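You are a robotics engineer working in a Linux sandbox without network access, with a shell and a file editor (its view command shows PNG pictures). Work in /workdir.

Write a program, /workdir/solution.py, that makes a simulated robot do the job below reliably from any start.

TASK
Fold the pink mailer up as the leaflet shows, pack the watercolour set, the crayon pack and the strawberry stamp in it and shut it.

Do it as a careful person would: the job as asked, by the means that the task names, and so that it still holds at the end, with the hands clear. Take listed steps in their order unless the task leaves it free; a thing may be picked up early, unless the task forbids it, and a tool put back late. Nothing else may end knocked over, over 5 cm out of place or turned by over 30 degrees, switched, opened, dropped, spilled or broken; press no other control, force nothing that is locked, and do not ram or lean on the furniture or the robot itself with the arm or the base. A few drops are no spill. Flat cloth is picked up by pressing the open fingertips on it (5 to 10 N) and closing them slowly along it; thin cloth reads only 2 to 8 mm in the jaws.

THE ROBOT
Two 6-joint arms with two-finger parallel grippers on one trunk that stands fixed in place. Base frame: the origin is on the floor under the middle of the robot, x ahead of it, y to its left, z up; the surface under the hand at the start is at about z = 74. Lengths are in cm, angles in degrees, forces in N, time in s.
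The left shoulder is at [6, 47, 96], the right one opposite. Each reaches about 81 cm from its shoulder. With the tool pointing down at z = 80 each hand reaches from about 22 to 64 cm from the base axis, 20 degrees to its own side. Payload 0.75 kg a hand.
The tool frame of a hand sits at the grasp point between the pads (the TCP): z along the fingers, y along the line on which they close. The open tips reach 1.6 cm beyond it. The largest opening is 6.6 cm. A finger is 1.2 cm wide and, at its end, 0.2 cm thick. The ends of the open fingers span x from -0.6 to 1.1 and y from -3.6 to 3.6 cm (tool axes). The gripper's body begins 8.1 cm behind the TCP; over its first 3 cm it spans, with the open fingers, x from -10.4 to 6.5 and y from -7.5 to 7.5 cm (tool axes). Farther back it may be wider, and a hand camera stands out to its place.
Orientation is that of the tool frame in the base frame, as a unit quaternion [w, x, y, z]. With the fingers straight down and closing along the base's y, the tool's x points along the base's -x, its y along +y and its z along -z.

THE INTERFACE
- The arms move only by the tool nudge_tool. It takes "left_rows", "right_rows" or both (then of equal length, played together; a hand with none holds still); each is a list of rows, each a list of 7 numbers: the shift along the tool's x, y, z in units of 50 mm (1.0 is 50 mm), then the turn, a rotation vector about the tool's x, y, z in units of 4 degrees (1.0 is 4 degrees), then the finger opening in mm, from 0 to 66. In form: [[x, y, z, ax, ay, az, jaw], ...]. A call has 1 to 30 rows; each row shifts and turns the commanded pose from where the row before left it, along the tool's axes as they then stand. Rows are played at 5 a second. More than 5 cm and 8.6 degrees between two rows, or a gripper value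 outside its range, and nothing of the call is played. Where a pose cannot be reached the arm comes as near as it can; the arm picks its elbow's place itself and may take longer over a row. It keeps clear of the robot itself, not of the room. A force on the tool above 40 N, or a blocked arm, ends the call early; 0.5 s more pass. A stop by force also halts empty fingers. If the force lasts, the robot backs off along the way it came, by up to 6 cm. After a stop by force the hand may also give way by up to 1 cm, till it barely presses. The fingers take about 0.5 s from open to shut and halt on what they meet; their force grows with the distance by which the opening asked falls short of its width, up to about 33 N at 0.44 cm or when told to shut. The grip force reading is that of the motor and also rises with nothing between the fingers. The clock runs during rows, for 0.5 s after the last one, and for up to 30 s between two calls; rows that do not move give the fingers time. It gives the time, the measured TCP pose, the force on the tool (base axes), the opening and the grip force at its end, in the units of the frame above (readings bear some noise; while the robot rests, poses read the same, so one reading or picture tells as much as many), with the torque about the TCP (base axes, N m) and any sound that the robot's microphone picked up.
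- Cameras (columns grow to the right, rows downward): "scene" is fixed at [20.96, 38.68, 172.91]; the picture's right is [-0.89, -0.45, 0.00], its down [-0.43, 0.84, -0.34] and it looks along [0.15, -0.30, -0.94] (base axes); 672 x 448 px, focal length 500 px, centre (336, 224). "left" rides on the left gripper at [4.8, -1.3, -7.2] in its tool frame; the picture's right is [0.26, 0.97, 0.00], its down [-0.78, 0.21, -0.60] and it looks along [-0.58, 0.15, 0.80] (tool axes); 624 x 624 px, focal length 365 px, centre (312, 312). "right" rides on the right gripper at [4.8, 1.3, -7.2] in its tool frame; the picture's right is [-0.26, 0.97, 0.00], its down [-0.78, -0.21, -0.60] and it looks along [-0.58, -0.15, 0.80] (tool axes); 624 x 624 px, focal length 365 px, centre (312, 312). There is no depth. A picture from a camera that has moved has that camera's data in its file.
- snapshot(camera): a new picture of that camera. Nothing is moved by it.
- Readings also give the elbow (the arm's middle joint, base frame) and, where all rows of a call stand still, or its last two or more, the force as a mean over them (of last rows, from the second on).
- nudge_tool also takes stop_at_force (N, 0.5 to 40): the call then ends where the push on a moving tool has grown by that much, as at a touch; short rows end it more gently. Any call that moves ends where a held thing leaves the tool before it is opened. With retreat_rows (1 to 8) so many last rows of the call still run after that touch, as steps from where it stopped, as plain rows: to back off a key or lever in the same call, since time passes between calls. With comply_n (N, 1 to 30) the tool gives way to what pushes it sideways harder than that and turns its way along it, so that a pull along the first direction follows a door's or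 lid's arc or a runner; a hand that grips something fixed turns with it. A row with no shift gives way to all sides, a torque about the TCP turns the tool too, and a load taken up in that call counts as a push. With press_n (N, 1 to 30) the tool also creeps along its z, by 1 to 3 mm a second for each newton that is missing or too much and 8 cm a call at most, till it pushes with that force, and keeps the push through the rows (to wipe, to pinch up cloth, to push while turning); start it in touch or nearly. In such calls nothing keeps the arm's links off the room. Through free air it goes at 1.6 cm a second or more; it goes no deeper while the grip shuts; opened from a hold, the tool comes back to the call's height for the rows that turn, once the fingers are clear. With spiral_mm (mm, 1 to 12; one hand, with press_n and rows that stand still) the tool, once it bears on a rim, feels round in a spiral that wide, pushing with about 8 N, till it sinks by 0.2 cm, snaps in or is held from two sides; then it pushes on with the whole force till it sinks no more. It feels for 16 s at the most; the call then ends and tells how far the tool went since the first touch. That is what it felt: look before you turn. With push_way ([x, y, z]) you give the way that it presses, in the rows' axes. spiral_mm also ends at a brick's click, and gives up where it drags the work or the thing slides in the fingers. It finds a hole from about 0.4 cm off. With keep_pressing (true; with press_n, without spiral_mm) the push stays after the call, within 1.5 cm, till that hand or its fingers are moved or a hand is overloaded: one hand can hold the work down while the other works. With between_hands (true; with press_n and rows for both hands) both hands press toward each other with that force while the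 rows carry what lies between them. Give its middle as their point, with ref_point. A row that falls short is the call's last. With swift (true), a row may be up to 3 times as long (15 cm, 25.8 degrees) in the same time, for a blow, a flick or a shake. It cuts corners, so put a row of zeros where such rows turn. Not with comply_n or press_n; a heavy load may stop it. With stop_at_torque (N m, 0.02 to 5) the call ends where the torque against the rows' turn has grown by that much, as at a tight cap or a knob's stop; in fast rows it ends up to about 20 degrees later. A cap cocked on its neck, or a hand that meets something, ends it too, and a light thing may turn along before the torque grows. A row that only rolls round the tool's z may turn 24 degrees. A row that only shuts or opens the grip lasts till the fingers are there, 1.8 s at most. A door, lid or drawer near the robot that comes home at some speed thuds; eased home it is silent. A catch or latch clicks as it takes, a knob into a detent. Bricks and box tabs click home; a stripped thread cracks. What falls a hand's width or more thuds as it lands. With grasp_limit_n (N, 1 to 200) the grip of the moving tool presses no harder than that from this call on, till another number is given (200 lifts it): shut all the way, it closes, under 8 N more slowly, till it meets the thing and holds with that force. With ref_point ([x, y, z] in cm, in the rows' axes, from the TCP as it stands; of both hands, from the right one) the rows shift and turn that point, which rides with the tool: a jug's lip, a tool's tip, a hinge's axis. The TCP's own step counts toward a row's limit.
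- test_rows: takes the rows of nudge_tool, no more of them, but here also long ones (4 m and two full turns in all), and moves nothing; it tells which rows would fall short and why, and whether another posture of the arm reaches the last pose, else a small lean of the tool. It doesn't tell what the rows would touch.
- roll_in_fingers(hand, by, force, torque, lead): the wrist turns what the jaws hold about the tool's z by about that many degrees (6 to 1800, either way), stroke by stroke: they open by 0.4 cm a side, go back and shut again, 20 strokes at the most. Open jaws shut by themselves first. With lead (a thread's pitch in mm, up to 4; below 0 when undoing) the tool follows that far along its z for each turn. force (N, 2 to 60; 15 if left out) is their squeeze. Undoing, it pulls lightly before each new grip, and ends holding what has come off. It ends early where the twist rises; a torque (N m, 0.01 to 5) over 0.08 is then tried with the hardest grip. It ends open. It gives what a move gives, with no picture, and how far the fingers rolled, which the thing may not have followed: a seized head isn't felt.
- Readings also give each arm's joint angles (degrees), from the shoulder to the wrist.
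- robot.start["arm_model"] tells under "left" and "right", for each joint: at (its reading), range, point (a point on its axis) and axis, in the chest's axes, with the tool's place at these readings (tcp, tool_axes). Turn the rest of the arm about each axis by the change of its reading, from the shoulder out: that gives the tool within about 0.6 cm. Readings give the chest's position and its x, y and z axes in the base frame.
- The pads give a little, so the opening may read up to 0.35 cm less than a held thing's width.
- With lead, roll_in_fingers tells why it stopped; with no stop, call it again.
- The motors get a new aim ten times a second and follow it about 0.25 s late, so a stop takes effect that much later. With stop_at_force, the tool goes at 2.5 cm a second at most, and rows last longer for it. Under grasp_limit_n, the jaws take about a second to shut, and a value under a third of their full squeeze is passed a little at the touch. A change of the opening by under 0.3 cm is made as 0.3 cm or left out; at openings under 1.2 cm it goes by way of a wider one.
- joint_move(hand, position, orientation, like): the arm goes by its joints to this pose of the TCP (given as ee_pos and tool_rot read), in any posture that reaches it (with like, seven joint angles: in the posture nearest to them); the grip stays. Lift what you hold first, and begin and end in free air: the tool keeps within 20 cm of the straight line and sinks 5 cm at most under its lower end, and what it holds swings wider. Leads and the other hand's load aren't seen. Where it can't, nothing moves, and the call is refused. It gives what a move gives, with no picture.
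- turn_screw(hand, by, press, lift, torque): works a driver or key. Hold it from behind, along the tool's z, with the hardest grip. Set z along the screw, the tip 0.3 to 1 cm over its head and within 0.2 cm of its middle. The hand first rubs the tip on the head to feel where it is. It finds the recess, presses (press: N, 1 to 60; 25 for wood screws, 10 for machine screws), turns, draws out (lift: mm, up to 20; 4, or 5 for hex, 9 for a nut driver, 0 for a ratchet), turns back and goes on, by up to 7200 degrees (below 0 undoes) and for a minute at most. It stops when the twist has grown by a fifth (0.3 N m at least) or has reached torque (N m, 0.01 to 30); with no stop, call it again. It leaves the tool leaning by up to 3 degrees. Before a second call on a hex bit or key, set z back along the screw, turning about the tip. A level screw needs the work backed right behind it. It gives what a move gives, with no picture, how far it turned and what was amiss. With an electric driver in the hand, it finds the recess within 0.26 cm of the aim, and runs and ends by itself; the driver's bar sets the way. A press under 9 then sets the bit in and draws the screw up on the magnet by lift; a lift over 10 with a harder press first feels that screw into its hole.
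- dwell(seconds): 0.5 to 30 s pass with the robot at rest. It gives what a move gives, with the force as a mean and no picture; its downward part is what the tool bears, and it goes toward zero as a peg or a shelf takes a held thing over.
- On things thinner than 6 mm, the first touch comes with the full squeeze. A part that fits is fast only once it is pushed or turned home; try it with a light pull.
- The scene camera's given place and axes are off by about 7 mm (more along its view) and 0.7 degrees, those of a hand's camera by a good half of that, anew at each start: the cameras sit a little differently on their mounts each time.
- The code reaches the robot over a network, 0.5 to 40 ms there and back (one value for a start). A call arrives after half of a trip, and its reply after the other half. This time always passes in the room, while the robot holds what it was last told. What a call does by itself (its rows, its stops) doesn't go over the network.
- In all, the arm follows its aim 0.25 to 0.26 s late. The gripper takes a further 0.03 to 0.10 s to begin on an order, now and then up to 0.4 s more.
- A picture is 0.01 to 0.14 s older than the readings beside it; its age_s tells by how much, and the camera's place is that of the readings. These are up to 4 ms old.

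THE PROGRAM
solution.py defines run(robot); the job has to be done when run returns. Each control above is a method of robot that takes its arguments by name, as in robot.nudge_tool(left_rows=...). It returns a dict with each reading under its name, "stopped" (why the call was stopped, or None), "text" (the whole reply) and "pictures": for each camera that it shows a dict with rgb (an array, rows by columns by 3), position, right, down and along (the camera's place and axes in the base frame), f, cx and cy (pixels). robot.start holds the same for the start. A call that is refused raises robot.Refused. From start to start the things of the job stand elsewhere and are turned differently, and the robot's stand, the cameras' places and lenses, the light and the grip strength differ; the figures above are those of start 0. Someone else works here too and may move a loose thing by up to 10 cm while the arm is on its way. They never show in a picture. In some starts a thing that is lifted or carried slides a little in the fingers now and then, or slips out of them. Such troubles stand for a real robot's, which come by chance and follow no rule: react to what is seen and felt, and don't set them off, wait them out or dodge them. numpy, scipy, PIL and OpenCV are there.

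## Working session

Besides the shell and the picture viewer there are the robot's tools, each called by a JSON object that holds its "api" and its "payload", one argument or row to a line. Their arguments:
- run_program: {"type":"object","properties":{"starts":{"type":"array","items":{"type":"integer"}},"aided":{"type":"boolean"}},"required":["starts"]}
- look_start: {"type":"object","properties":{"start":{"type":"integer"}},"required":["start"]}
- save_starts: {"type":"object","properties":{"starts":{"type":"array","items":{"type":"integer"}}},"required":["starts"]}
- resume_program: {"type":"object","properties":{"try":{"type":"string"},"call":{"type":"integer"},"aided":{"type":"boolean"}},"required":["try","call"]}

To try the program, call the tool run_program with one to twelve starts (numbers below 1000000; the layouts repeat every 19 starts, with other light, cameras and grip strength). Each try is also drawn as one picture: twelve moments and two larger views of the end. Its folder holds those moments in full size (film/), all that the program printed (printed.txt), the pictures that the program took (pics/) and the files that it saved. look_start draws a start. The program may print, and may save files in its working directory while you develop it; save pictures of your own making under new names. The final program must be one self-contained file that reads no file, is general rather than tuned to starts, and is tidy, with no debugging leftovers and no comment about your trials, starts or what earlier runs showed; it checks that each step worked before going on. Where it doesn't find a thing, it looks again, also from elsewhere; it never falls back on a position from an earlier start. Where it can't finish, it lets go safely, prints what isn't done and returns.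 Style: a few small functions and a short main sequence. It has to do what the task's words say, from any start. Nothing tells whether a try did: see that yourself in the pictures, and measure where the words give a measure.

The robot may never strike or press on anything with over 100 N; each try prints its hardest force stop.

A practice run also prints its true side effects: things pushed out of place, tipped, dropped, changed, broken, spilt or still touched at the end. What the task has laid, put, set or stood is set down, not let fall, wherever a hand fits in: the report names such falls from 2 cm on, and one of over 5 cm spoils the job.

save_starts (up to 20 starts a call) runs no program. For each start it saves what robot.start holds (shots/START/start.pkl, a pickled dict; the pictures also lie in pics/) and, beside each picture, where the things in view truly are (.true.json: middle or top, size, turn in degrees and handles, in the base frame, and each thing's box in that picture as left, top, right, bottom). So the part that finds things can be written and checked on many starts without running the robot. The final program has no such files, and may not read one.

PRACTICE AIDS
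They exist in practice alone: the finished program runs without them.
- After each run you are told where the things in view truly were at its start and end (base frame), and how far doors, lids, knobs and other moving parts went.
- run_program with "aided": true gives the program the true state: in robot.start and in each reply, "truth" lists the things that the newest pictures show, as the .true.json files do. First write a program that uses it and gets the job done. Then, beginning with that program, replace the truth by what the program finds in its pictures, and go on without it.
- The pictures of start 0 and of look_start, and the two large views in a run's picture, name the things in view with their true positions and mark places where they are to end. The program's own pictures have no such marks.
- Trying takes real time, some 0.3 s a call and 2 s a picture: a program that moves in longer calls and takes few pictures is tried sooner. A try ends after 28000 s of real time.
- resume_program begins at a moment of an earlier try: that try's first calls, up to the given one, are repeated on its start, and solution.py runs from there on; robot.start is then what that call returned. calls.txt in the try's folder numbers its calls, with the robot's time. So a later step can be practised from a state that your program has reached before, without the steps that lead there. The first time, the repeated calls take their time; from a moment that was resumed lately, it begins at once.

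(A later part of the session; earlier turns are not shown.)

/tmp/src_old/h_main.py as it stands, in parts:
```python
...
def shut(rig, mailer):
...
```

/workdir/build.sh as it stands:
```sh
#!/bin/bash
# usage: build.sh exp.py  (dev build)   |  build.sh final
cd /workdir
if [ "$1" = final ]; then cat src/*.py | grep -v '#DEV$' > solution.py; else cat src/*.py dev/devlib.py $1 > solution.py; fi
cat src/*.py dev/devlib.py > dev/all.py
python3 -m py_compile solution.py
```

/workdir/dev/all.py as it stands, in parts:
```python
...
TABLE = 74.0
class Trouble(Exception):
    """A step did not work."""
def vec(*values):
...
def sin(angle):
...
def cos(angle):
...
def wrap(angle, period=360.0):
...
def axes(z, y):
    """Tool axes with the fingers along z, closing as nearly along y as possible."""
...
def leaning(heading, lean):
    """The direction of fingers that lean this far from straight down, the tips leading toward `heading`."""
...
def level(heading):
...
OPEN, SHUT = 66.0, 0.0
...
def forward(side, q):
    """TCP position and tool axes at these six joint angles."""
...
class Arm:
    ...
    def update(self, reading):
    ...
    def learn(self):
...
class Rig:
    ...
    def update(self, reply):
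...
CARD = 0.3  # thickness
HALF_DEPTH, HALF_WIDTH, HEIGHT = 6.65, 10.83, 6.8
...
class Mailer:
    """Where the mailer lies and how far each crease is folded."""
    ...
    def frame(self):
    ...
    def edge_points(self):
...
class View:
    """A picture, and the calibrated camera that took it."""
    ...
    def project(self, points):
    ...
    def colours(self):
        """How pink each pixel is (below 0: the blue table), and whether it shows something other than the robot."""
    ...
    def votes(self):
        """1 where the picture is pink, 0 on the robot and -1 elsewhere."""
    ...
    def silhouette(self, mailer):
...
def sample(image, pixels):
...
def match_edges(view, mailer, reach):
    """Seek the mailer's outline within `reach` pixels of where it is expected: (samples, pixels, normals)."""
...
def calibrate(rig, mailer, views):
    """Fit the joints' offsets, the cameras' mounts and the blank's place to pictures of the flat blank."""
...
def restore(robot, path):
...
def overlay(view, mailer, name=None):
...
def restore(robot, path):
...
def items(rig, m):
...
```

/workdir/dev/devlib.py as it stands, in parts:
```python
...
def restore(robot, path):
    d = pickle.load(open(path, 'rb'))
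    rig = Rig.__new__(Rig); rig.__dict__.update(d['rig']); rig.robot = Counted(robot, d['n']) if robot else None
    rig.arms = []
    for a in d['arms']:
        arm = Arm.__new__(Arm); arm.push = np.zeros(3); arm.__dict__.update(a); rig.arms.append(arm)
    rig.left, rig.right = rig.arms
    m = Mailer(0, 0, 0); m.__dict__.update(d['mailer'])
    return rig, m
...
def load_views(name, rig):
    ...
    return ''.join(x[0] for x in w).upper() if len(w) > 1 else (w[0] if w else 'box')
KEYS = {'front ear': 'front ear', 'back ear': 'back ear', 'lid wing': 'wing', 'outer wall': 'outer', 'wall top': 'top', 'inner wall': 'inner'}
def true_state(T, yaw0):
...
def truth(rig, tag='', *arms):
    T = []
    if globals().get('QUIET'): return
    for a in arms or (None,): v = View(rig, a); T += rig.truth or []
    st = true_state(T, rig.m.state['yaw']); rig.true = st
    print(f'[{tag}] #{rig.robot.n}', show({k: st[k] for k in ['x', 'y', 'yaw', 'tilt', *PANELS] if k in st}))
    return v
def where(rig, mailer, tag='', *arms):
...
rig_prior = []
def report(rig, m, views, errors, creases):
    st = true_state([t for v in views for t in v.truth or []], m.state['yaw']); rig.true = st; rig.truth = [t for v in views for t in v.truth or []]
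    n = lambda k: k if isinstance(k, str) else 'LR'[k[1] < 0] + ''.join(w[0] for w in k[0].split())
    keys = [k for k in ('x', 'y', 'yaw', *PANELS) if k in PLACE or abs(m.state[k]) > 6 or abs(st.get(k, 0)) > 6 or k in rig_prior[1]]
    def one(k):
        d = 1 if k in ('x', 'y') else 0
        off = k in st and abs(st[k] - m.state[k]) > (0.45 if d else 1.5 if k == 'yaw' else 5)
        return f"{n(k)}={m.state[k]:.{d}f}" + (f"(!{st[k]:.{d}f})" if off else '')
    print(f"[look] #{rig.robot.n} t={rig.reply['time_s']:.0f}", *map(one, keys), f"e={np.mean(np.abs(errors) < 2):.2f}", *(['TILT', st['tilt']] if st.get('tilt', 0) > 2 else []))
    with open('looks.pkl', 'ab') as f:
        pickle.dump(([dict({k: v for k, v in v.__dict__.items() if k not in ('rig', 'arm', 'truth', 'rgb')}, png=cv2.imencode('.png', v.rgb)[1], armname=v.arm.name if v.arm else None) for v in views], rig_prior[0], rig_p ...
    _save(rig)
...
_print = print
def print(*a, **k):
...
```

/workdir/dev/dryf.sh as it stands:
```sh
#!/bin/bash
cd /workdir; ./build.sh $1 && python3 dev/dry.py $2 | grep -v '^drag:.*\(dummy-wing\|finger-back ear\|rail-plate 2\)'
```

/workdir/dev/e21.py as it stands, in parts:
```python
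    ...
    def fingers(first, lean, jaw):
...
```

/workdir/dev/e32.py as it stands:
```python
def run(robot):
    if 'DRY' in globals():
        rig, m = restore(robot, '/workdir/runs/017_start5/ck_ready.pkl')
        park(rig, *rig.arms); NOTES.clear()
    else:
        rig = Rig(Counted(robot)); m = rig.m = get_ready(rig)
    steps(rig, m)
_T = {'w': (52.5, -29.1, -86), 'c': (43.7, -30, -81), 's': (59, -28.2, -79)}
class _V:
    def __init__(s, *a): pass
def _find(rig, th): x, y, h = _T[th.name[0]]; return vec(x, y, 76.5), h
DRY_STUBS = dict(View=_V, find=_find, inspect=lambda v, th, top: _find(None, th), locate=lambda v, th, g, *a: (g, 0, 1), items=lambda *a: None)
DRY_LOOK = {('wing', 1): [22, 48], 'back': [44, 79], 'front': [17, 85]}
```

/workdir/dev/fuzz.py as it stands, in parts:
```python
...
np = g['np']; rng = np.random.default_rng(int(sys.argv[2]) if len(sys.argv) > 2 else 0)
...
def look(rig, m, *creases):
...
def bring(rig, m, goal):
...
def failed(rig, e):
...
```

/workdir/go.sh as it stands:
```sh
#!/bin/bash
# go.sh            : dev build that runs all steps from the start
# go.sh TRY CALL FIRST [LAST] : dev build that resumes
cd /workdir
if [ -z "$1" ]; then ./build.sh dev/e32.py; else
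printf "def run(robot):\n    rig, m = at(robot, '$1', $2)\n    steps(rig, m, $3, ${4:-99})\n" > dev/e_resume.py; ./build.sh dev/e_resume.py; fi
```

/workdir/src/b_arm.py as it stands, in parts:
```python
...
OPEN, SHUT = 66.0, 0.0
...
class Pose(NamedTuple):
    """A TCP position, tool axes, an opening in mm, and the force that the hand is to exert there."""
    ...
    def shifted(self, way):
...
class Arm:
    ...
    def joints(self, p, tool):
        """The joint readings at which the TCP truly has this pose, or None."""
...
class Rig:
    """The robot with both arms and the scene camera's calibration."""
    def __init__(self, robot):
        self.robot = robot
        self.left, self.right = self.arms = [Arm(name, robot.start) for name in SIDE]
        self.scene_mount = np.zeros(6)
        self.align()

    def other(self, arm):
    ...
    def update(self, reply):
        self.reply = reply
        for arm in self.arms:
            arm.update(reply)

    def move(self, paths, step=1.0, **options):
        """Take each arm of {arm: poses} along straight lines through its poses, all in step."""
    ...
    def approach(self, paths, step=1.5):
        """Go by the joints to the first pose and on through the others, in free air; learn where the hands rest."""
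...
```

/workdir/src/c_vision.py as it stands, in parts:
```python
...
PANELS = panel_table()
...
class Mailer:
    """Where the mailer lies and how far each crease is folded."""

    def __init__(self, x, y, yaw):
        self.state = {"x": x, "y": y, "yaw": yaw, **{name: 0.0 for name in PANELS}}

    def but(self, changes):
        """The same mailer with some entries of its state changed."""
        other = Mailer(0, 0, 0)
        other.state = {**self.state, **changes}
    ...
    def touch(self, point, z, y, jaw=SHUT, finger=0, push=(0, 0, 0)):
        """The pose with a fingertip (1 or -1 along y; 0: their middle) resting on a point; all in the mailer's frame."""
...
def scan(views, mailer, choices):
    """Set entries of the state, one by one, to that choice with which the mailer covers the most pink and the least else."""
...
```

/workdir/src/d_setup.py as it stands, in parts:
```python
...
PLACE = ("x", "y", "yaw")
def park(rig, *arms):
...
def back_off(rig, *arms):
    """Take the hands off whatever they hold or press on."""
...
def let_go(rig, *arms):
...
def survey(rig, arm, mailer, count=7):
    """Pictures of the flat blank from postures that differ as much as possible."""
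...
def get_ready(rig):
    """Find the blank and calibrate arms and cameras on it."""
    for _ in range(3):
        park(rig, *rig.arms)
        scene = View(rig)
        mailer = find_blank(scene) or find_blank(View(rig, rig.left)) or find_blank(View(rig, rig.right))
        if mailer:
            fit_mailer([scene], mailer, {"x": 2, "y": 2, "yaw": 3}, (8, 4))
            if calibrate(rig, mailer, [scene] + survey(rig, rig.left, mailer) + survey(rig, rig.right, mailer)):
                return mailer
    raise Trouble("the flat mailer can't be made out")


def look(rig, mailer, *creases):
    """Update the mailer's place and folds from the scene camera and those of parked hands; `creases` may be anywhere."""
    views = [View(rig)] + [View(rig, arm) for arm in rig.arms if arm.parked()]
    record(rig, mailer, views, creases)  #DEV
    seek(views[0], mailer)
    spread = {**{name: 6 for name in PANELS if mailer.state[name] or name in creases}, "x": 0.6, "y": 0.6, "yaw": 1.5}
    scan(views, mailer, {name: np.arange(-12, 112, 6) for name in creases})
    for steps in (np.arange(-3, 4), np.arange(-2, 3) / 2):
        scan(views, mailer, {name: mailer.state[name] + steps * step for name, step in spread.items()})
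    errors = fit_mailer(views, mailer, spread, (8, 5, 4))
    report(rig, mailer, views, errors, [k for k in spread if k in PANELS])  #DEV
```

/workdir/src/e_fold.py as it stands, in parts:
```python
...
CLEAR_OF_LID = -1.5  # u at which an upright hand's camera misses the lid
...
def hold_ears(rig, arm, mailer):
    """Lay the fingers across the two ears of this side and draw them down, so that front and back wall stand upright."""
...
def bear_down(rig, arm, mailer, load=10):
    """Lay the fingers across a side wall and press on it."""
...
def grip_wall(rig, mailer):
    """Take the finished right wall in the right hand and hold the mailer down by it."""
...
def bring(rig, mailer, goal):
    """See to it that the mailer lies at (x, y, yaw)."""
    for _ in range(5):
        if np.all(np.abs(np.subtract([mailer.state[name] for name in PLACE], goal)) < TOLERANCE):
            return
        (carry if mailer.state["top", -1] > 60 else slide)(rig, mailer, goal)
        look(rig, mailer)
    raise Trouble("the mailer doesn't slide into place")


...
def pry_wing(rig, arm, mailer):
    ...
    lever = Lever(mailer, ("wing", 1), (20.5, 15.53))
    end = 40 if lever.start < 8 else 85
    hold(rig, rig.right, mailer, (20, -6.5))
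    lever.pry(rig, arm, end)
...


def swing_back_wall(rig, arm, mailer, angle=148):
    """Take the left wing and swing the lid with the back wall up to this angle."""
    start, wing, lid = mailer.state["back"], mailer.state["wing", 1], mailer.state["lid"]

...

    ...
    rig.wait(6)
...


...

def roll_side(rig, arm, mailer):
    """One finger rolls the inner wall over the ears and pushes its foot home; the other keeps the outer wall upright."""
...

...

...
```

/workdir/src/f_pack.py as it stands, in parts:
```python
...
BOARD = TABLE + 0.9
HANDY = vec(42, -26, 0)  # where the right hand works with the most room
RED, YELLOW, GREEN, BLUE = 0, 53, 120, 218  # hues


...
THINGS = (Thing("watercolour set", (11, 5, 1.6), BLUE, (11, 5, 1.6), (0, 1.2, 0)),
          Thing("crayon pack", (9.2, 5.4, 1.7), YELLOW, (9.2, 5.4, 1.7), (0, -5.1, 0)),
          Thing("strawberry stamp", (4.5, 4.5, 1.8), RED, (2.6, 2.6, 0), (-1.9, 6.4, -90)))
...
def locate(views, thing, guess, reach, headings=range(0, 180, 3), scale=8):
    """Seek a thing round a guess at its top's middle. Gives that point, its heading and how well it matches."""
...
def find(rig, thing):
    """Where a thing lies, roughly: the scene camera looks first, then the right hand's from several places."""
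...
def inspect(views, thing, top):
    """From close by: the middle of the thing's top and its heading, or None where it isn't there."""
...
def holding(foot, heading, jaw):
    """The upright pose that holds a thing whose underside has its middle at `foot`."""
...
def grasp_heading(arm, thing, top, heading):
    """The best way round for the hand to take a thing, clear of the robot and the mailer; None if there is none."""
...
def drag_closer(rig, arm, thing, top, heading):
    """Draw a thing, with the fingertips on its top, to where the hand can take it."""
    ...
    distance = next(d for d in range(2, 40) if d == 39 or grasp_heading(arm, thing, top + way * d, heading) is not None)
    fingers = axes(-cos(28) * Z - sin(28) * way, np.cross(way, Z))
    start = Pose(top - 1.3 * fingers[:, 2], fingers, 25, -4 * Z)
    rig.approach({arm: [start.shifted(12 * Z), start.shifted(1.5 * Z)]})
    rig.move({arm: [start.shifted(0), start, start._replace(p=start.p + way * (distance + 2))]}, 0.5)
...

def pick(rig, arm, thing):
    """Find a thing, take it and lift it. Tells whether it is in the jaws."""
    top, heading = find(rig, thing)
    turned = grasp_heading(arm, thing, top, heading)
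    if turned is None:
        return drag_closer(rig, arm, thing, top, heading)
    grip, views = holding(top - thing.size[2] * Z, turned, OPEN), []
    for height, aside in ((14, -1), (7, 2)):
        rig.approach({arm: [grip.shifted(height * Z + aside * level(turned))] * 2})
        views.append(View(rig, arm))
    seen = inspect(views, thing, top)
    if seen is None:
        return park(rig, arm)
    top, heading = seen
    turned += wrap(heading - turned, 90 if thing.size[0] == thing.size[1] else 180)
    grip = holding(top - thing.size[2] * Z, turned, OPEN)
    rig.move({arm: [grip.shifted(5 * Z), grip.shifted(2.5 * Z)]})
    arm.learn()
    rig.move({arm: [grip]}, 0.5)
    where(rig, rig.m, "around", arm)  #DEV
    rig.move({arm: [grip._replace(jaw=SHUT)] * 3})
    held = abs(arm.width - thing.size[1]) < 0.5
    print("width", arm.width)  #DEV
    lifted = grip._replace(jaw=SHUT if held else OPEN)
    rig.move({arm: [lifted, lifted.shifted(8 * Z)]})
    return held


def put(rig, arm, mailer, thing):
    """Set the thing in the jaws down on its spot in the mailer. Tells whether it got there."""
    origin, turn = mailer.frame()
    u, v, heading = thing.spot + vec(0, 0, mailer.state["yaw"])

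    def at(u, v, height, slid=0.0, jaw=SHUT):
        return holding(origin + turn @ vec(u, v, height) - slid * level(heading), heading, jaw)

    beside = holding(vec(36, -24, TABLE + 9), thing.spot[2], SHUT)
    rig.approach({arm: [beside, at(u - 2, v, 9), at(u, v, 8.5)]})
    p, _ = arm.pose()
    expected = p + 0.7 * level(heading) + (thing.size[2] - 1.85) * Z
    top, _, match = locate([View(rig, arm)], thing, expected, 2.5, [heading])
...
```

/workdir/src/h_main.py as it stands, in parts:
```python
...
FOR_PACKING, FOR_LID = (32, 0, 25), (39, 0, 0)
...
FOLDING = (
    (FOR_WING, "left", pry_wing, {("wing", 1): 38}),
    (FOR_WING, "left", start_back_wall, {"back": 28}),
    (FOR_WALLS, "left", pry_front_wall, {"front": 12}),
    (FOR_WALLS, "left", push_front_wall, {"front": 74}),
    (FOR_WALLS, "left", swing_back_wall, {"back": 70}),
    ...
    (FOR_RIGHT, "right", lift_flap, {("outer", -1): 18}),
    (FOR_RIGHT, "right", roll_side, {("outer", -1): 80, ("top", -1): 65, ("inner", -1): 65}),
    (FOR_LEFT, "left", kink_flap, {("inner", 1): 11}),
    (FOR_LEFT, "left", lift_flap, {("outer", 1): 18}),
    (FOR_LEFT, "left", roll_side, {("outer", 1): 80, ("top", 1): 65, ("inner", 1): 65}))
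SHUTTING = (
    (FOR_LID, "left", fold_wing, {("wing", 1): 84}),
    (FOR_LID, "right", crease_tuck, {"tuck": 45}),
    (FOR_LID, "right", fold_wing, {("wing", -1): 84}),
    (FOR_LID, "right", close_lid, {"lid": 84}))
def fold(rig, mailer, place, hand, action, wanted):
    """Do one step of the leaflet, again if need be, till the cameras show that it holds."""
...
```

```bash
cd /workdir; cat > dev/lk.py <<'E'
"""offline access to the looks of a try"""
import sys, os; os.makedirs('/tmp/lk', exist_ok=True); os.chdir('/tmp/lk'); DRY = True
exec(open('/workdir/dev/all.py').read())
def looks(name):
    S = pickle.load(open(f'/workdir/runs/{name}/states.pkl', 'rb')); pickle.dump(S[max(S)], open('/tmp/lk/_ck%d.pkl' % os.getpid(), 'wb'))
    rig, _ = restore(None, '/tmp/lk/_ck%d.pkl' % os.getpid())
    with open(f'/workdir/runs/{name}/looks.pkl', 'rb') as f:
        while True:
            try: ds, prior, creases, st, n = pickle.load(f)
            except EOFError: return
            views = []
            for d in ds:
                v = View.__new__(View); v.__dict__.update(d); v.rgb = cv2.imdecode(d['png'], 1); v.rig = rig; v.arm = getattr(rig, d['armname']) if d['armname'] else None; views.append(v)
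            m = Mailer(0, 0, 0); m.state.update(prior)
            yield n, views, m, creases, st, S
def sheet(views, m, out, half=150):
    ims = []
    for v in views:
        im = overlay(v, m); c = v.project(m.frame()[0] + 6 * Z).astype(int); h = 110 if not v.arm else half
        im = np.pad(im, ((400, 400), (400, 400), (0, 0)))[c[1] + 400 - h:c[1] + 400 + h, c[0] + 400 - h:c[0] + 400 + h]
        ims.append(cv2.resize(im, (500, 500), interpolation=cv2.INTER_CUBIC))
    im = np.hstack(ims)
    if out: cv2.imwrite(out, im[..., ::-1])
    return im
E
cat > dev/t4.py <<'E'
exec(open('/workdir/dev/lk.py').read())
rows=[]
for n, views, m, creases, st, S in looks('076_start7'):
    if n in (286,):
        m.state.update(S[n]['mailer']['state']); rows.append(sheet(views, m, None))
        m.state.update({k:v for k,v in st.items() if k!='tilt'}); m.state['x']+=0.4; rows.append(sheet(views, m, None))
cv2.imwrite('/tmp/a.png', np.vstack(rows)[..., ::-1])
E
./go.sh; python3 dev/t4.py
```

```text
(no output)
```

View /tmp/a.png

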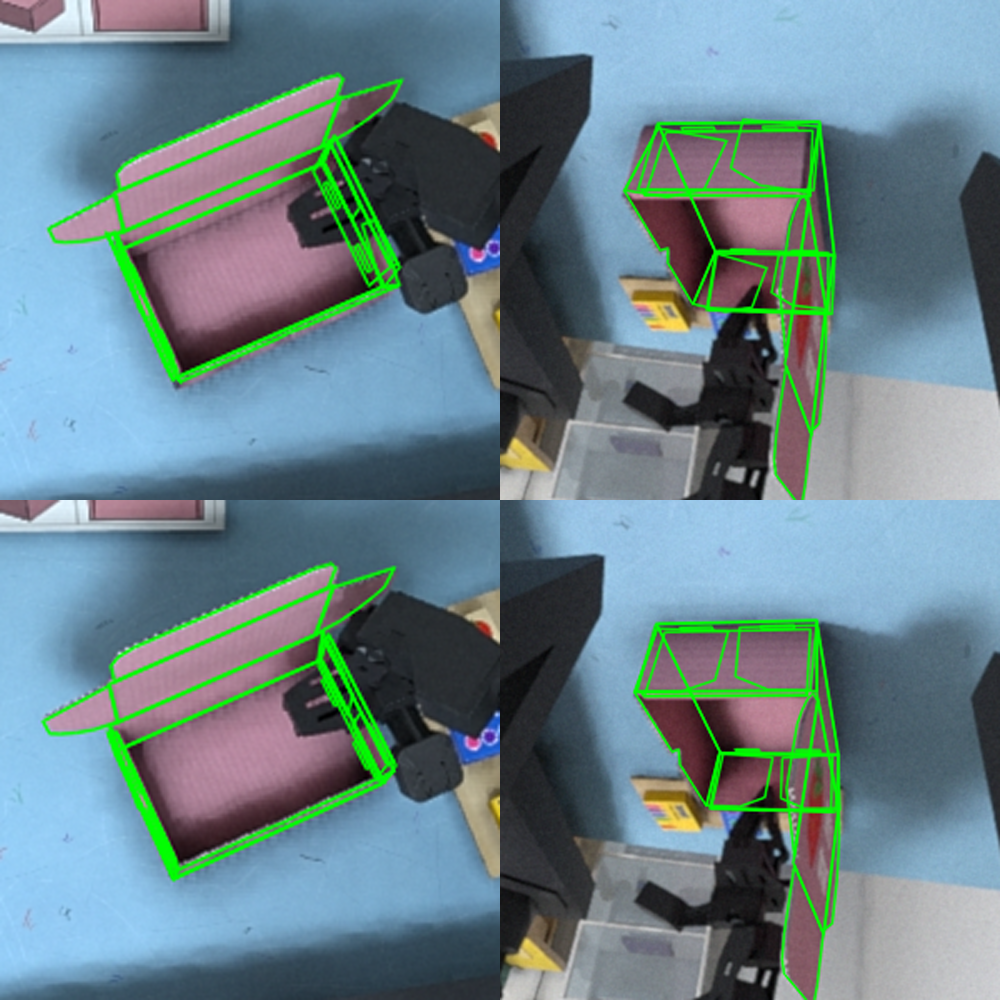

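```bash
cd /workdir; cat > dev/t5.py <<'E'
exec(open('/workdir/dev/lk.py').read())
for s in (1,13,18,2,7,10):
    acc={}
    for n, views, m, creases, st, S in looks(f'076_start{s}'):
        if n<120: continue
        m.state.update(S[n]['mailer']['state'] if n in S else {})
        for v in views:
            sil=v.silhouette(m); ins=cv2.erode(sil,np.ones((9,9)))>0; out=(cv2.dilate(sil,np.ones((31,31)))>0)&~(cv2.dilate(sil,np.ones((11,11)))>0)
            pink,clear=v.colours(); a=acc.setdefault(v.arm.name if v.arm else 'scene',[[],[],[],[]])
            a[0].append(pink[ins&clear]); a[1].append(pink[out&clear]); a[2].append(v.rgb[out&clear]); a[3].append(v.rgb[ins&clear])
    for k,a in acc.items(): print(s,k,'in',np.percentile(np.concatenate(a[0]),[2,10,25,50]).round(3)*1000,'out',np.percentile(np.concatenate(a[1]),[50,75,90,98]).round(3)*1000,np.median(np.vstack(a[2]),0),np.median(np.vstack(a[3]),0))
E
python3 dev/t5.py
```

```text
1 scene in [-49. 101. 105. 110.] out [-60. -57. -54.   1.] [140. 174. 195.] [196. 136. 147.]
1 left in [ 69.  95.  98. 102.] out [-62.   1.   5.  13.] [143. 171. 193.] [198. 140. 155.]
1 right in [-35.  88.  96. 104.] out [-61. -10.  -5.   7.] [142. 168. 185.] [118.  77.  92.]
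13 scene in [ 85.  94.  97. 102.] out [-68. -65. -62. -56.] [122. 158. 190.] [173. 122. 141.]
13 left in [79. 88. 91. 95.] out [-65. -54.  -2.   3.] [134. 169. 200.] [194. 141. 169.]
13 right in [ 78.  94. 100. 105.] out [-62.  -9.  -6.  -5.] [137. 168. 188.] [153. 106. 123.]
18 scene in [ 85.  95.  97. 101.] out [-65. -62. -59. 105.] [135. 171. 203.] [209. 148. 170.]
18 left in [43. 59. 72. 89.] out [-65. -56.  -0.   3.] [180. 213. 246.] [253. 189. 215.]
18 right in [ 83. 105. 111. 117.] out [-55.  -3.   1.   4.] [152. 182. 201.] [195. 135. 150.]
2 scene in [ 95. 104. 107. 112.] out [-59. -57. -53.  35.] [129. 159. 185.] [190. 131. 147.]
2 left in [ 82. 101. 106. 110.] out [-53.  11.  14.  28.] [161. 184. 209.] [227. 158. 177.]
2 right in [ 86.  98. 102. 107.] out [-59.  -9.  -4.  -1.] [151. 181. 201.] [188. 132. 148.]
7 scene in [63. 68. 71. 76.] out [-86. -82. -78. -19.] [119. 166. 199.] [184. 142. 164.]
7 left in [77. 89. 91. 95.] out [-68.  -8.  -1.   2.] [146. 179. 202.] [202. 148. 165.]
7 right in [78. 87. 94. 97.] out [-69. -18. -14. -11.] [136. 175. 198.] [154. 111. 124.]
10 scene in [ 82.  94.  97. 102.] out [-67. -64. -61.   7.] [130. 167. 201.] [198. 139. 161.]
10 left in [ 93.  96.  98. 102.] out [-62. -56.   4.   8.] [154. 188. 212.] [218. 156. 173.]
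10 right in [ 91.  97. 101. 110.] out [-63.  -7.  -5.  -4.] [ 89. 110. 116.] [100.  69.  77.]
```

```bash
cd /workdir; python3 - <<'E'
def sub(p, a, b):
    s=open(p).read(); assert s.count(a)==1, (p, a, s.count(a)); open(p,'w').write(s.replace(a,b))
sub('src/c_vision.py', '''        self.state = {"x": x, "y": y, "yaw": yaw, **{name: 0.0 for name in PANELS}}
''', '''        self.state = {"x": x, "y": y, "yaw": yaw, ("tabs", 1): 0, ("tabs", -1): 0, **{name: 0.0 for name in PANELS}}
        self.loose = list(PANELS)[1:]  # the creases that no tab locks yet
''')
sub('src/c_vision.py', '''"""Where the mailer lies and how far each crease is folded."""''', '''"""Where the mailer lies, how far each crease is folded and how many tabs of each side have clicked home."""''')
sub('src/d_setup.py', '''    spread = {**{name: 6 for name in PANELS if mailer.state[name] or name in creases}, "x": 0.6, "y": 0.6, "yaw": 1.5}
    scan(views, mailer, {name: np.arange(-12, 112, 6) for name in creases})
''', '''    spread = {name: 6 for name in mailer.loose if mailer.state[name] or name in creases}
    scan(views, mailer, {name: np.arange(-12, 112, 6) for name in spread if name in creases})
    spread.update(x=0.6, y=0.6, yaw=1.5)
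''')
sub('src/b_arm.py', '''        self.scene_mount = np.zeros(6)
''', '''        self.scene_mount = np.zeros(6)
        self.clicks = 0  # heard so far
''')
sub('src/b_arm.py', '''        self.reply = reply
        for arm''', '''        self.reply = reply
        self.clicks += reply["text"].count("click")
        for arm''')
s=open('src/e_fold.py').read()
s=s[:s.index("def roll_side(")]+'''def seat_tabs(rig, arm, pose):
    """Squeeze a rolled wall lightly and draw it down. Tells how many clicks were heard."""
    before = rig.clicks
    for load in (7, 10, 13):
        rig.move({arm: [pose(9.8, 0.4, 0, 13), pose(9.8, 2.4, 0, 13)]}, 0.3)
        truth(rig, "caged", arm)  #DEV
        with suppress(Trouble):
            rig.move({arm: [pose(10.45, 2.4, 0, SHUT)] * 6}, grasp_limit_n=6)
            rig.move({arm: [pose(10.45, 1.2, 0, SHUT)._replace(push=-load * Z)] * 3}, 0.2)
        truth(rig, "seated", arm); where(rig, rig.m, "", arm)  #DEV
        rig.move({arm: [pose(9.8, 1.4, 0, 13)] * 2}, grasp_limit_n=200)
        if rig.clicks >= before + 2:
            break
    return rig.clicks - before


def roll_side(rig, arm, mailer):
    """One finger rolls the inner wall over the ears and pushes its foot home; the other keeps the outer wall upright."""
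    s = arm.side

    def pose(v, w, lean, jaw):  # v and w are those of the leading fingertip
        return mailer.touch((CLEAR_OF_LID, v * s, w), leaning(-90 * s, lean), -Y, jaw, s)

    def poses(*path):
        return [pose(*point) for point in path]

    if arm is rig.right:
        hold_ears(rig, rig.left, mailer)
    else:
        grip_wall(rig, mailer)
    if mailer.state["top", s] > 30:  # it has been rolled and has sprung back
        rig.approach({arm: poses((20, 15, 40, 66), (13.5, 8.6, 40, 66))})
        rig.move({arm: poses((8.8, 8.6, 40, 66))}, 0.5)
    else:
        rig.approach({arm: poses((26, 15, 16, 30), (25.5, 5, 16, 30))})
        rig.move({arm: poses((22.5, 5.2, 16, 40), (19.5, 7, 19, 55), (16.5, 9, 22, 66))}, 0.8)
        rig.move({arm: poses((13, 10.2, 26, 66), (10.3, 10.5, 26, 66), (8.4, 10.1, 26, 66))}, 0.5)
    mailer.state.update({("outer", s): 52, ("top", s): 55, ("inner", s): 57})
    rig.move({arm: poses((6.8, 8.6, 26, 66), (6.2, 6.7, 26, 58), (6.5, 5.1, 22, 49), (6.7, 3.2, 12, 44),
                         (7.2, 1.6, 3, 39), (7.3, 0.1, 0, 37))}, 0.5)
    truth(rig, "low", arm); where(rig, mailer, "", arm)  #DEV
    mailer.state["tabs", s] += seat_tabs(rig, arm, pose)
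    rig.move({arm: poses((8.5, 1.4, 0, 36), (6, 2, 3, 66), (5.6, 5, 14, 66), (6.2, 9, 24, 66), (9, 12, 24, 66))})
    if mailer.state["tabs", s] >= 2:
        locked = {"front": 88, "back": 88, **{(name, s): 90 for name in ("outer", "top", "inner", "front ear", "back ear")}}
        mailer.state.update(locked)
        mailer.loose = [name for name in mailer.loose if name not in locked]
        bear_down(rig, arm, mailer, 14)
    back_off(rig, arm)
'''
s=s.replace('''(carry if mailer.state["top", -1] > 60 else slide)''','''(slide if "front" in mailer.loose else carry)''')
s=s.replace('''start, wing, lid = mailer.state["back"], mailer.state["wing", 1], mailer.state["lid"]''','''start, wing, lid = mailer.state["back"], max(mailer.state["wing", 1], 14), mailer.state["lid"]''')
open('src/e_fold.py','w').write(s)
sub('src/h_main.py','{("outer", -1): 80, ("top", -1): 65, ("inner", -1): 65}','{("top", -1): 65, ("tabs", -1): 2}')
sub('src/h_main.py','{("outer", 1): 80, ("top", 1): 65, ("inner", 1): 65}','{("top", 1): 65, ("tabs", 1): 2}')
sub('src/f_pack.py','''    fingers = axes(-cos(28) * Z - sin(28) * way, np.cross(way, Z))
    start = Pose(top - 1.3 * fingers[:, 2], fingers, 25, -4 * Z)
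''','''    fingers = -cos(28) * Z - sin(28) * way
    start = max((Pose(top - 1.3 * fingers, axes(fingers, s * np.cross(way, Z)), 25, -4 * Z) for s in (1, -1)),
                key=lambda pose: (arm.joints(*pose.shifted(12 * Z)[:2]) is not None, pose.tool[1, 1]))
''')
sub('dev/devlib.py','''    rig = Rig.__new__(Rig); rig.__dict__''','''    rig = Rig.__new__(Rig); rig.clicks = 0; rig.__dict__''')
sub('dev/devlib.py','''m = Mailer(0, 0, 0); m.__dict__.update(d['mailer'])''','''m = Mailer(0, 0, 0); m.__dict__.update(d['mailer']); m.state = {('tabs', 1): 0, ('tabs', -1): 0, **m.state}''')
sub('dev/devlib.py','''    keys = [k for k in ('x', 'y', 'yaw', *PANELS) if k in PLACE or abs(m.state[k]) > 6 or abs(st.get(k, 0)) > 6 or k in rig_prior[1]]''','''    keys = [k for k in ('x', 'y', 'yaw', *PANELS) if k in PLACE or k in m.loose and (abs(m.state[k]) > 6 or abs(st.get(k, 0)) > 6 or k in rig_prior[1]) or k not in m.loose and abs(st.get(k, m.state[k]) - m.state[k]) > 6]''')
sub('dev/devlib.py','''for k in ['x', 'y', 'yaw', 'tilt', *PANELS] if k in st}''','''for k in ['x', 'y', 'yaw', 'tilt', *PANELS] if k in st and (k in rig.m.loose or k not in PANELS or abs(st[k] - 90) > 6)}''')
sub('dev/e32.py','''items=lambda *a: None)''','''items=lambda *a: None, seat_tabs=lambda *a: _seat(*a) + 2)''')
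sub('dev/e32.py','''class _V:''','''_seat = seat_tabs
class _V:''')
E
cat > dev/t6.py <<'E'
"""look() offline on recorded pictures"""
exec(open('/workdir/dev/lk.py').read())
from multiprocessing import Pool
def record(*a): pass
def report(*a): pass
_View = View
def one(name):
    out=[]; bias=None; locked={}; last=None
    for n, views, m, creases, st, S in looks(name):
        rig=views[0].rig
        for a in rig.arms: a.parked = (lambda a=a: any(v.arm is a for v in views))
        globals()['View'] = lambda rig, arm=None: next(v for v in views if v.arm is arm)
        for s in (-1,1):
            if m.state['top',s]==90 and st.get(('outer',s),90)>85 and m.state['outer',s]==90 and '076' in name: locked.update({"front": 88, "back": 88, **{(k, s): 90 for k in ("outer", "top", "inner", "front ear", "back ear")}})
            if m.state['tabs',s]>=2: locked.update({"front": 88, "back": 88, **{(k, s): 90 for k in ("outer", "top", "inner", "front ear", "back ear")}})
        m.state.update(locked); m.loose=[k for k in m.loose if k not in locked]
        t=time.process_time(); look(rig, m, *creases); t=time.process_time()-t
        globals()['View']=_View
        if 'x' not in st: continue
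        e=vec(*(m.state[k]-st[k] for k in PLACE))
        if bias is None: bias=[]
        if len(bias)<4: bias.append(e)
        e=e-np.median(bias,0)
        bad={k:(round(m.state[k]),round(st[k])) for k in m.loose if k in st and abs(st[k]-m.state[k])>7}
        out.append((n,e,bad,t))
    return name,out
names=sys.argv[1:]
with Pool(2) as P:
    for name,out in P.map(one,names):
        E=np.array([o[1] for o in out]); _print(name,len(out),'rms',np.sqrt((E**2).mean(0)),'t',round(np.mean([o[3] for o in out]),1))
        for n,e,bad,t in out:
            if np.abs(e[:2]).max()>0.4 or abs(e[2])>1.5 or bad: _print('   ',n,e,bad)
E
./go.sh; python3 dev/fuzz.py 10; time python3 dev/t6.py 076_start1 076_start13 076_start7 076_start2 | grep -v MOVED
```

```text
tight ('0 pry_wing:862/hold:741', 'right', 2) 1.3
tight ('0 pry_wing:863/pry:848', 'right', 2) 1.3
tight ('1 hold:741/back_off:658', 'right', 2) 1.3
076_start1 25 rms [0.12 0.09 0.54] t 0.8
    363 [0.19 0.11 2.21] {}
076_start13 19 rms [0.17 0.2  0.38] t 0.8
    180 [-0.01 -0.46  0.58] {}
    202 [ 0.12 -0.26  0.05] {('back ear', -1): (96, 80)}
    211 [ 0.18 -0.29  0.31] {('back ear', -1): (96, 80)}
    232 [ 0.47 -0.32 -0.82] {('front ear', 1): (91, 81)}
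    241 [-0.1  -0.17  0.79] {('front ear', 1): (89, 80)}
    250 [-0.25 -0.1   0.15] {('front ear', 1): (89, 80)}
076_start7 20 rms [0.11 0.12 0.48] t 0.9
    200 [ 0.01 -0.02 -0.03] {('back ear', 1): (88, 80)}
076_start2 22 rms [0.1  0.07 0.3 ] t 0.9
    250 [-0.09  0.09 -0.25] {('front ear', 1): (93, 82)}
    259 [-0.11  0.15 -0.36] {('front ear', 1): (93, 82)}
    268 [-0.07  0.03 -0.42] {('front ear', 1): (93, 84)}
real	0m42.339s
user	1m12.788s
sys	0m4.307s
```

```bash
cd /workdir; grep -n snapshot runs/076_start7/calls.txt | sed -n '/29[0-9] /,$p' | head -12; ls runs/076_start7/pics | grep png | tail -12;  ls runs/076_start1/pics | grep png | sed -n '/2[89][0-9]\|3[0-5][0-9]/p' | tail -22; cat dev/mont.py
```

```text
290:290 838.6 s snapshot
293:293 849.0 s snapshot
297:297 857.4 s snapshot
300:300 859.5 s snapshot
308:308 882.5 s snapshot
311:311 891.2 s snapshot
314:314 899.3 s snapshot
317:317 906.9 s snapshot
320:320 909.0 s snapshot
328:328 931.4 s snapshot
332:332 936.6 s snapshot
332_scene.png
333_left.png
336_scene.png
340_right.png
343_right.png
351_right.png
354_right.png
358_scene.png
361_right.png
364_right.png
372_right.png
376_scene.png
281_scene.png
282_right.png
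290_scene.png
291_left.png
299_scene.png
300_left.png
308_scene.png
309_left.png
315_left.png
317_left.png
326_scene.png
327_left.png
330_scene.png
331_left.png
334_scene.png
337_right.png
340_right.png
348_right.png
351_right.png
355_scene.png
import sys
from PIL import Image, ImageDraw
def mont(files,out='/tmp/m.png',cols=3,rot=True,scale=1.0):
    ims=[]
    for f in files:
        im=Image.open(f).convert('RGB')
        if rot and im.size[0]==im.size[1]: im=im.rotate(180)
        if scale!=1: im=im.resize((int(im.size[0]*scale),int(im.size[1]*scale)),Image.LANCZOS)
        ImageDraw.Draw(im).text((3,3),f.split('/')[-1],fill=(255,255,0))
        ims.append(im)
    w=max(i.size[0] for i in ims);h=max(i.size[1] for i in ims)
    cols=min(cols,len(ims))
    W=Image.new('RGB',(w*cols,h*((len(ims)+cols-1)//cols)))
    for j,im in enumerate(ims): W.paste(im,((j%cols)*w,(j//cols)*h))
    W.save(out)
if __name__=='__main__':
    mont(sys.argv[4:],sys.argv[1],int(sys.argv[2]),scale=float(sys.argv[3]))
```

```bash
cd /workdir; ls runs/076_start1/pics | grep png | tail -32 | head -14 | tr '\n' ' '; python3 dev/mont.py /tmp/a.png 3 0.7 runs/076_start7/pics/{343,351,354,372}_right.png runs/076_start1/pics/{348,351}_right.png
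```

```text
334_scene.png 337_right.png 340_right.png 348_right.png 351_right.png 355_scene.png 362_scene.png 365_right.png 368_right.png 376_right.png 379_right.png 382_scene.png 385_right.png 388_right.png 
```

View /tmp/a.png

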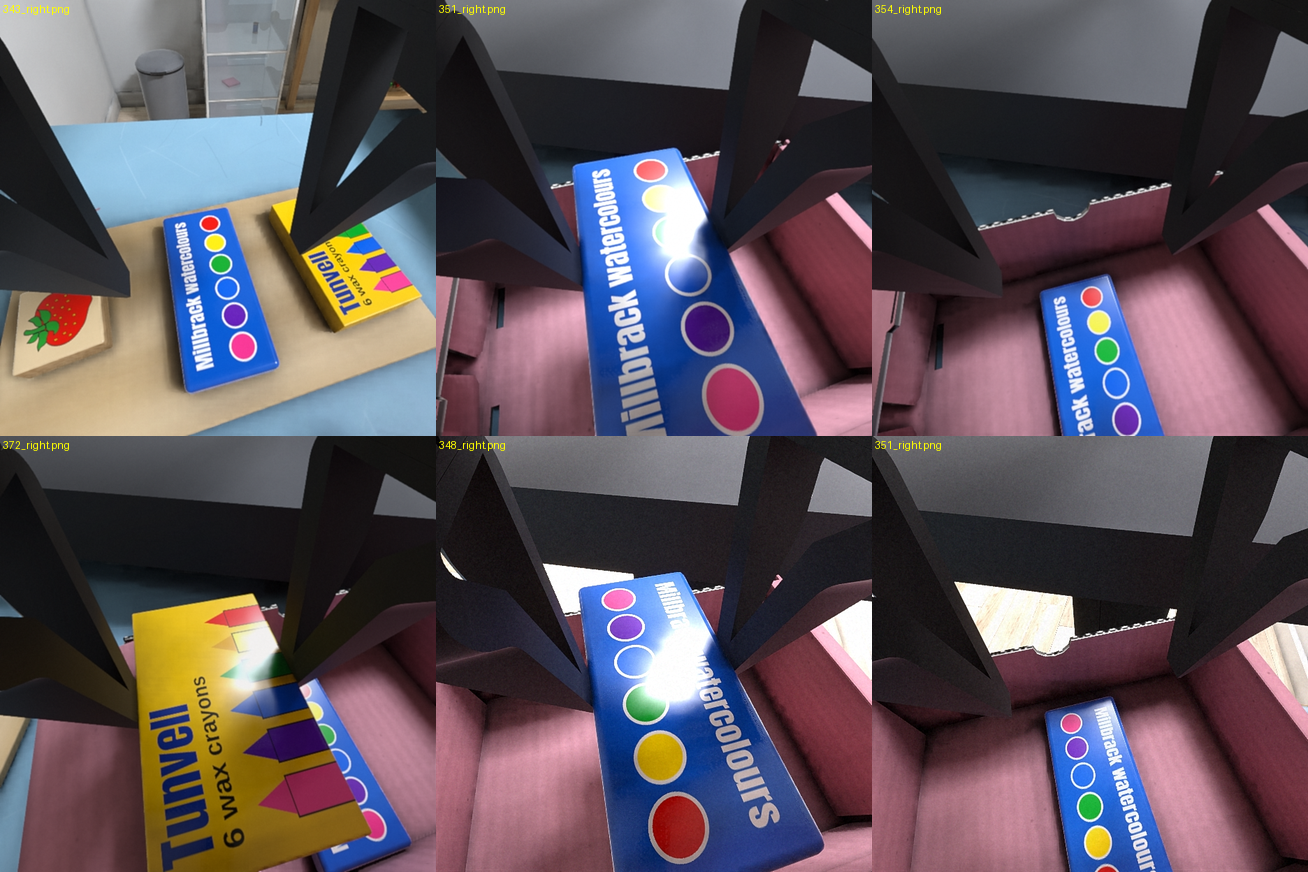

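```bash
cd /workdir; python3 - <<'E'
def sub(p, a, b):
    s=open(p).read(); assert s.count(a)==1, (p, a, s.count(a)); open(p,'w').write(s.replace(a,b))
s=open('src/f_pack.py').read()
s=s[:s.index("def pick(")]+'''def pick(rig, arm, thing):
    """Find a thing, take it and lift it. Gives a picture of it in the jaws, or None if it isn't there."""
    top, heading = find(rig, thing)
    turned = grasp_heading(arm, thing, top, heading)
    if turned is None:
        return drag_closer(rig, arm, thing, top, heading)
    grip, views = holding(top - thing.size[2] * Z, turned, OPEN), []
    for height, aside in ((14, -1), (7, 2)):
        rig.approach({arm: [grip.shifted(height * Z + aside * level(turned))] * 2})
        views.append(View(rig, arm))
    seen = inspect(views, thing, top)
    if seen is None:
        return None
    top, heading = seen
    turned += wrap(heading - turned, 90 if thing.size[0] == thing.size[1] else 180)
    grip = holding(top - thing.size[2] * Z, turned, OPEN)
    rig.move({arm: [grip.shifted(5 * Z), grip.shifted(2.5 * Z)]})
    arm.learn()
    rig.move({arm: [grip]}, 0.5)
    where(rig, rig.m, "around", arm)  #DEV
    rig.move({arm: [grip._replace(jaw=SHUT)] * 3})
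    print("width", arm.width)  #DEV
    if abs(arm.width - thing.size[1]) > 0.5:
        return rig.move({arm: [grip, grip, grip.shifted(8 * Z)]})
    taken = View(rig, arm)
    rig.move({arm: [grip._replace(jaw=SHUT).shifted(8 * Z)]})
    return taken


def slippage(before, after, thing):
    """How far the print of a held thing has shifted along the tool's x between two pictures."""
    def colours(view, shift):
        p, tool = forward(view.arm.side, view.read + view.arm.offset)
        x, y = np.mgrid[-2:2:0.1, -1.8:1.8:0.1].reshape(2, -1)
        pixels = view.project(p + np.c_[x + 0.7 + shift, y, np.full_like(x, 1.85 - thing.size[2])] @ tool.T)
        rgb = np.array([sample(view.rgb[..., i], pixels) for i in range(3)])
        return (rgb - rgb.min(0)) / (np.ptp(rgb, axis=0) + 30)

    return min(np.arange(-2, 2.1, 0.1), key=lambda shift: np.abs(colours(after, shift) - colours(before, 0)).mean())


def put(rig, arm, mailer, thing, taken):
    """Set the thing in the jaws down on its spot in the mailer."""
    origin, turn = mailer.frame()
    u, v, heading = thing.spot + vec(0, 0, mailer.state["yaw"])

    def at(u, height, slid=0.0, jaw=SHUT):
        return holding(origin + turn @ vec(u, v, height) - slid * level(heading), heading, jaw)

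    rig.approach({arm: [holding(BESIDE, thing.spot[2], SHUT), at(u - 2, 9), at(u - 1, 8.5)]})
    slid = slippage(taken, View(rig, arm), thing)
    print("in hand", round(slid, 2), arm.width)  #DEV
    if arm.width > thing.size[1] - 0.5:
        rig.move({arm: [at(u, 8, slid), at(u, 3, slid), at(u, CARD - 0.15, slid)]}, 0.5)
        where(rig, mailer, "down", arm)  #DEV
        height, jaw = arm.pose()[0][2] - at(u, 0).p[2], min(10 * arm.width + 9, OPEN)
        rig.move({arm: [at(u, height, slid), *[at(u, height, slid, jaw)] * 3, at(u, 8, slid, jaw), at(u - 2, 9, slid, OPEN)]})


def packed(rig, arm, mailer, thing):
    """Look into the mailer from above: does the thing lie in it?"""
    origin, turn = mailer.frame()
    above = Pose(origin + turn @ vec(-2.5, 0, 14), turn @ axes(leaning(0, 15), Y), OPEN)
    rig.approach({arm: [above] * 2})
    top, _, match = locate([View(rig, arm)], thing, origin + (CARD + thing.size[2]) * Z, 10, range(0, 180, 6), 5)
    print("packed", (turn.T @ (top - origin)).round(1), round(match, 2)); items(rig, mailer)  #DEV
    rig.move({arm: [above.shifted(vec(-2, -14, 2))]}, 2)
    return match > 0.4 and np.all(np.abs(turn.T @ (top - origin))[:2] < (HALF_DEPTH - 1.5, HALF_WIDTH - 2))


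def pack(rig, mailer, thing):
    """Move a thing into the mailer, again if need be, till the hand's camera shows it there."""
    arm, carried = rig.right, False
    for _ in range(8):
        try:
            bring(rig, mailer, FOR_PACKING)
            let_go(rig, *rig.arms)
            taken = pick(rig, arm, thing)
            if taken:
                carried = True
                put(rig, arm, mailer, thing, taken)
        except Trouble as trouble:
            print("Starting over:", trouble)
            failed(rig, trouble)  #DEV
            let_go(rig, arm)
        done = carried and packed(rig, arm, mailer, thing)
        park(rig, arm)
        look(rig, mailer)
        if done:
            return
    raise Trouble(f"the {thing.name} can't be packed")
'''
s=s.replace('''HANDY = vec(42, -26, 0)  # where the right hand works with the most room
''','''HANDY = vec(42, -26, 0)  # where the right hand works with the most room
BESIDE = vec(36, -24, TABLE + 9)  # on the way from the board to the mailer
''')
open('src/f_pack.py','w').write(s)
sub('src/d_setup.py','''            if calibrate(rig, mailer, [scene] + survey(rig, rig.left, mailer) + survey(rig, rig.right, mailer)):
                return mailer
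''','''            views = [scene] + survey(rig, rig.left, mailer) + survey(rig, rig.right, mailer)
            moved = np.sum(scene.votes() * View(rig).votes() < 0) > 0.1 * scene.silhouette(mailer).sum()
            print("changed", np.sum(scene.votes() * View(rig).votes() < 0) / scene.silhouette(mailer).sum())  #DEV
            if not moved and calibrate(rig, mailer, views):
                return mailer
''')
open('src/h_main.py','a').write('''

def run(robot):
    steps = [(fold, step) for step in FOLDING] + [(pack, [thing]) for thing in THINGS] + [(fold, step) for step in SHUTTING]
    rig, left_to_do = Rig(robot), "folding, packing and shutting"
    try:
        mailer = get_ready(rig)
        for step in FOLDING:
            fold(rig, mailer, *step)
        left_to_do = "packing and shutting"
        for thing in THINGS:
            pack(rig, mailer, thing)
        left_to_do = "shutting"
        for step in SHUTTING:
            fold(rig, mailer, *step)
        print("The mailer is folded, packed and shut.")
    except (Trouble, robot.Refused) as trouble:
        print(f"Not done: {left_to_do}, because {trouble}")
    with suppress(Trouble, robot.Refused):
        let_go(rig, *rig.arms)
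'''.replace('''    steps = [(fold, step) for step in FOLDING] + [(pack, [thing]) for thing in THINGS] + [(fold, step) for step in SHUTTING]
''',''))
sub('dev/e32.py','''locate=lambda v, th, g, *a: (g, 0, 1)''','''locate=lambda v, th, g, *a: (g, 0, 1), slippage=lambda *a: 0''')
E
./go.sh; python3 dev/fuzz.py 10; dev/dryf.sh dev/e32.py | grep '^dry\|^1[345]\|Error'
cat > dev/t7.py <<'E'
exec(open('/workdir/dev/lk.py').read())
for s in (1,13,18,2,7,10):
    S = pickle.load(open(f'/workdir/runs/076_start{s}/states.pkl', 'rb')); pickle.dump(S[max(S)], open('/tmp/lk/_ck.pkl', 'wb')); rig,_=restore(None,'/tmp/lk/_ck.pkl')
    views,m=load_views(f'/workdir/runs/076_start{s}/views.pkl',rig)
    if s==13:
        for v in views:
            idx,pix,nor=match_edges(v,m,4); e=((v.project(m.edge_points()[idx])-pix)*nor).sum(1)
            _print(v.arm and v.arm.name,len(e),np.median(e).round(2),np.median(np.abs(e)).round(2),v.f)
        cv2.imwrite('/tmp/a.png',np.hstack([overlay(views[i],m)[:448] for i in (0,2,10)])[...,::-1])
E
python3 dev/t7.py
```

```text
tight ('0 pry_wing:865/hold:744', 'right', 2) 1.3
tight ('0 pry_wing:866/pry:851', 'right', 2) 1.3
tight ('1 hold:744/back_off:658', 'right', 2) 1.3
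dry ok; least margin (8, '2 slide:805', 'left', 6, array([  13.,   27.,  141.,   91.,   41., -163.]))
13 pack:1209/carry:786 r rail-lid 0.1; rail-wing R 0.1; cam-wing R 0.0; wrist-lid 0.3; wrist-wing R 0.0; finger-wing R 0.1; cam-lid 0.0; wrist-tuck 0.8
13 pack:1214/put:1187 r cam-lid 0.7; cam-tuck 0.6; dummy-plate 2.5
13 pack:1214/put:1190 r cam-lid 0.7; dummy-plate 2.5; cam-tuck 0.6
13 pack:1219/packed:1197 SWEEP r cam-lid 2.2; cam-tuck 2.2; rail-lid 2.3; rail-tuck 1.9; dummy-tuck 0.3
13 pack:1219/packed:1197 r dummy-tuck 0.8
14 pack:1214/put:1187 r cam-lid 0.7; cam-tuck 0.6
14 pack:1214/put:1190 r cam-lid 0.7; cam-tuck 0.6
14 pack:1219/packed:1197 SWEEP r cam-lid 2.2; cam-tuck 2.2; rail-lid 2.2; rail-tuck 1.9; dummy-tuck 0.3
14 pack:1219/packed:1197 r dummy-tuck 0.8
15 pack:1214/put:1183 SWEEP r dummy-wing R 2.5
15 pack:1214/put:1187 r rail-lid 0.9; rail-tuck 0.8; rail-wing L 0.9; rail-plate 1.7
15 pack:1214/put:1190 r rail-plate 1.7; rail-lid 0.9; rail-wing L 0.9; finger-front 0.4; rail-tuck 0.8
15 pack:1219/packed:1197 SWEEP r rail-lid 2.4; rail-tuck 2.4; tip-front 2.6; dummy-lid 2.4; dummy-tuck 0.0
15 pack:1219/packed:1197 r dummy-tuck 0.8
None 223 -0.04 0.05 428.1
left 119 0.93 1.06 364.7
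left 143 -0.05 0.14 364.7
left 125 -0.09 1.01 364.7
left 120 0.13 1.03 364.7
left 128 -0.04 0.99 364.7
left 137 -0.13 0.15 364.7
left 76 -1.0 2.02 364.7
left 235 -0.98 1.03 364.7
right 137 0.01 2.06 364.7
right 72 0.0 1.15 364.7
right 145 -1.0 1.98 364.7
right 121 -0.04 1.04 364.7
right 175 -0.03 0.82 364.7
right 164 -0.08 0.09 364.7
right 86 -0.07 0.73 364.7
right 208 -0.1 0.96 364.7
```

```bash
cd /workdir; sed -i 's/turn @ axes(leaning(0, 15), Y), OPEN)/turn @ axes(leaning(0, 15), -Y), OPEN)/' src/f_pack.py; ./go.sh; python3 dev/fuzz.py 10 3; dev/dryf.sh dev/e32.py | grep '^dry\|packed\|Error'
```

```text
tight ('0 pry_wing:865/hold:744', 'right', 2) 0.0
tight ('0 pry_wing:866/pry:851', 'right', 2) 0.0
tight ('1 hold:744/back_off:658', 'right', 2) 2.0
tight ('0 hold:744/back_off:658', 'right', 2) 0.0
dry ok; least margin (8, '2 slide:805', 'left', 6, array([  13.,   27.,  141.,   91.,   41., -163.]))
15 pack:1219/packed:1197 SWEEP r rail-lid 2.4; rail-tuck 2.4; tip-front 2.6
```

```bash
cd /workdir; sed -i 's/hold(rig, rig.right, mailer, (20, -6.5))/hold(rig, rig.right, mailer, (19.5, -7.5))/' src/e_fold.py; ./go.sh; python3 dev/fuzz.py 10 3
```

```text
(no output)
```

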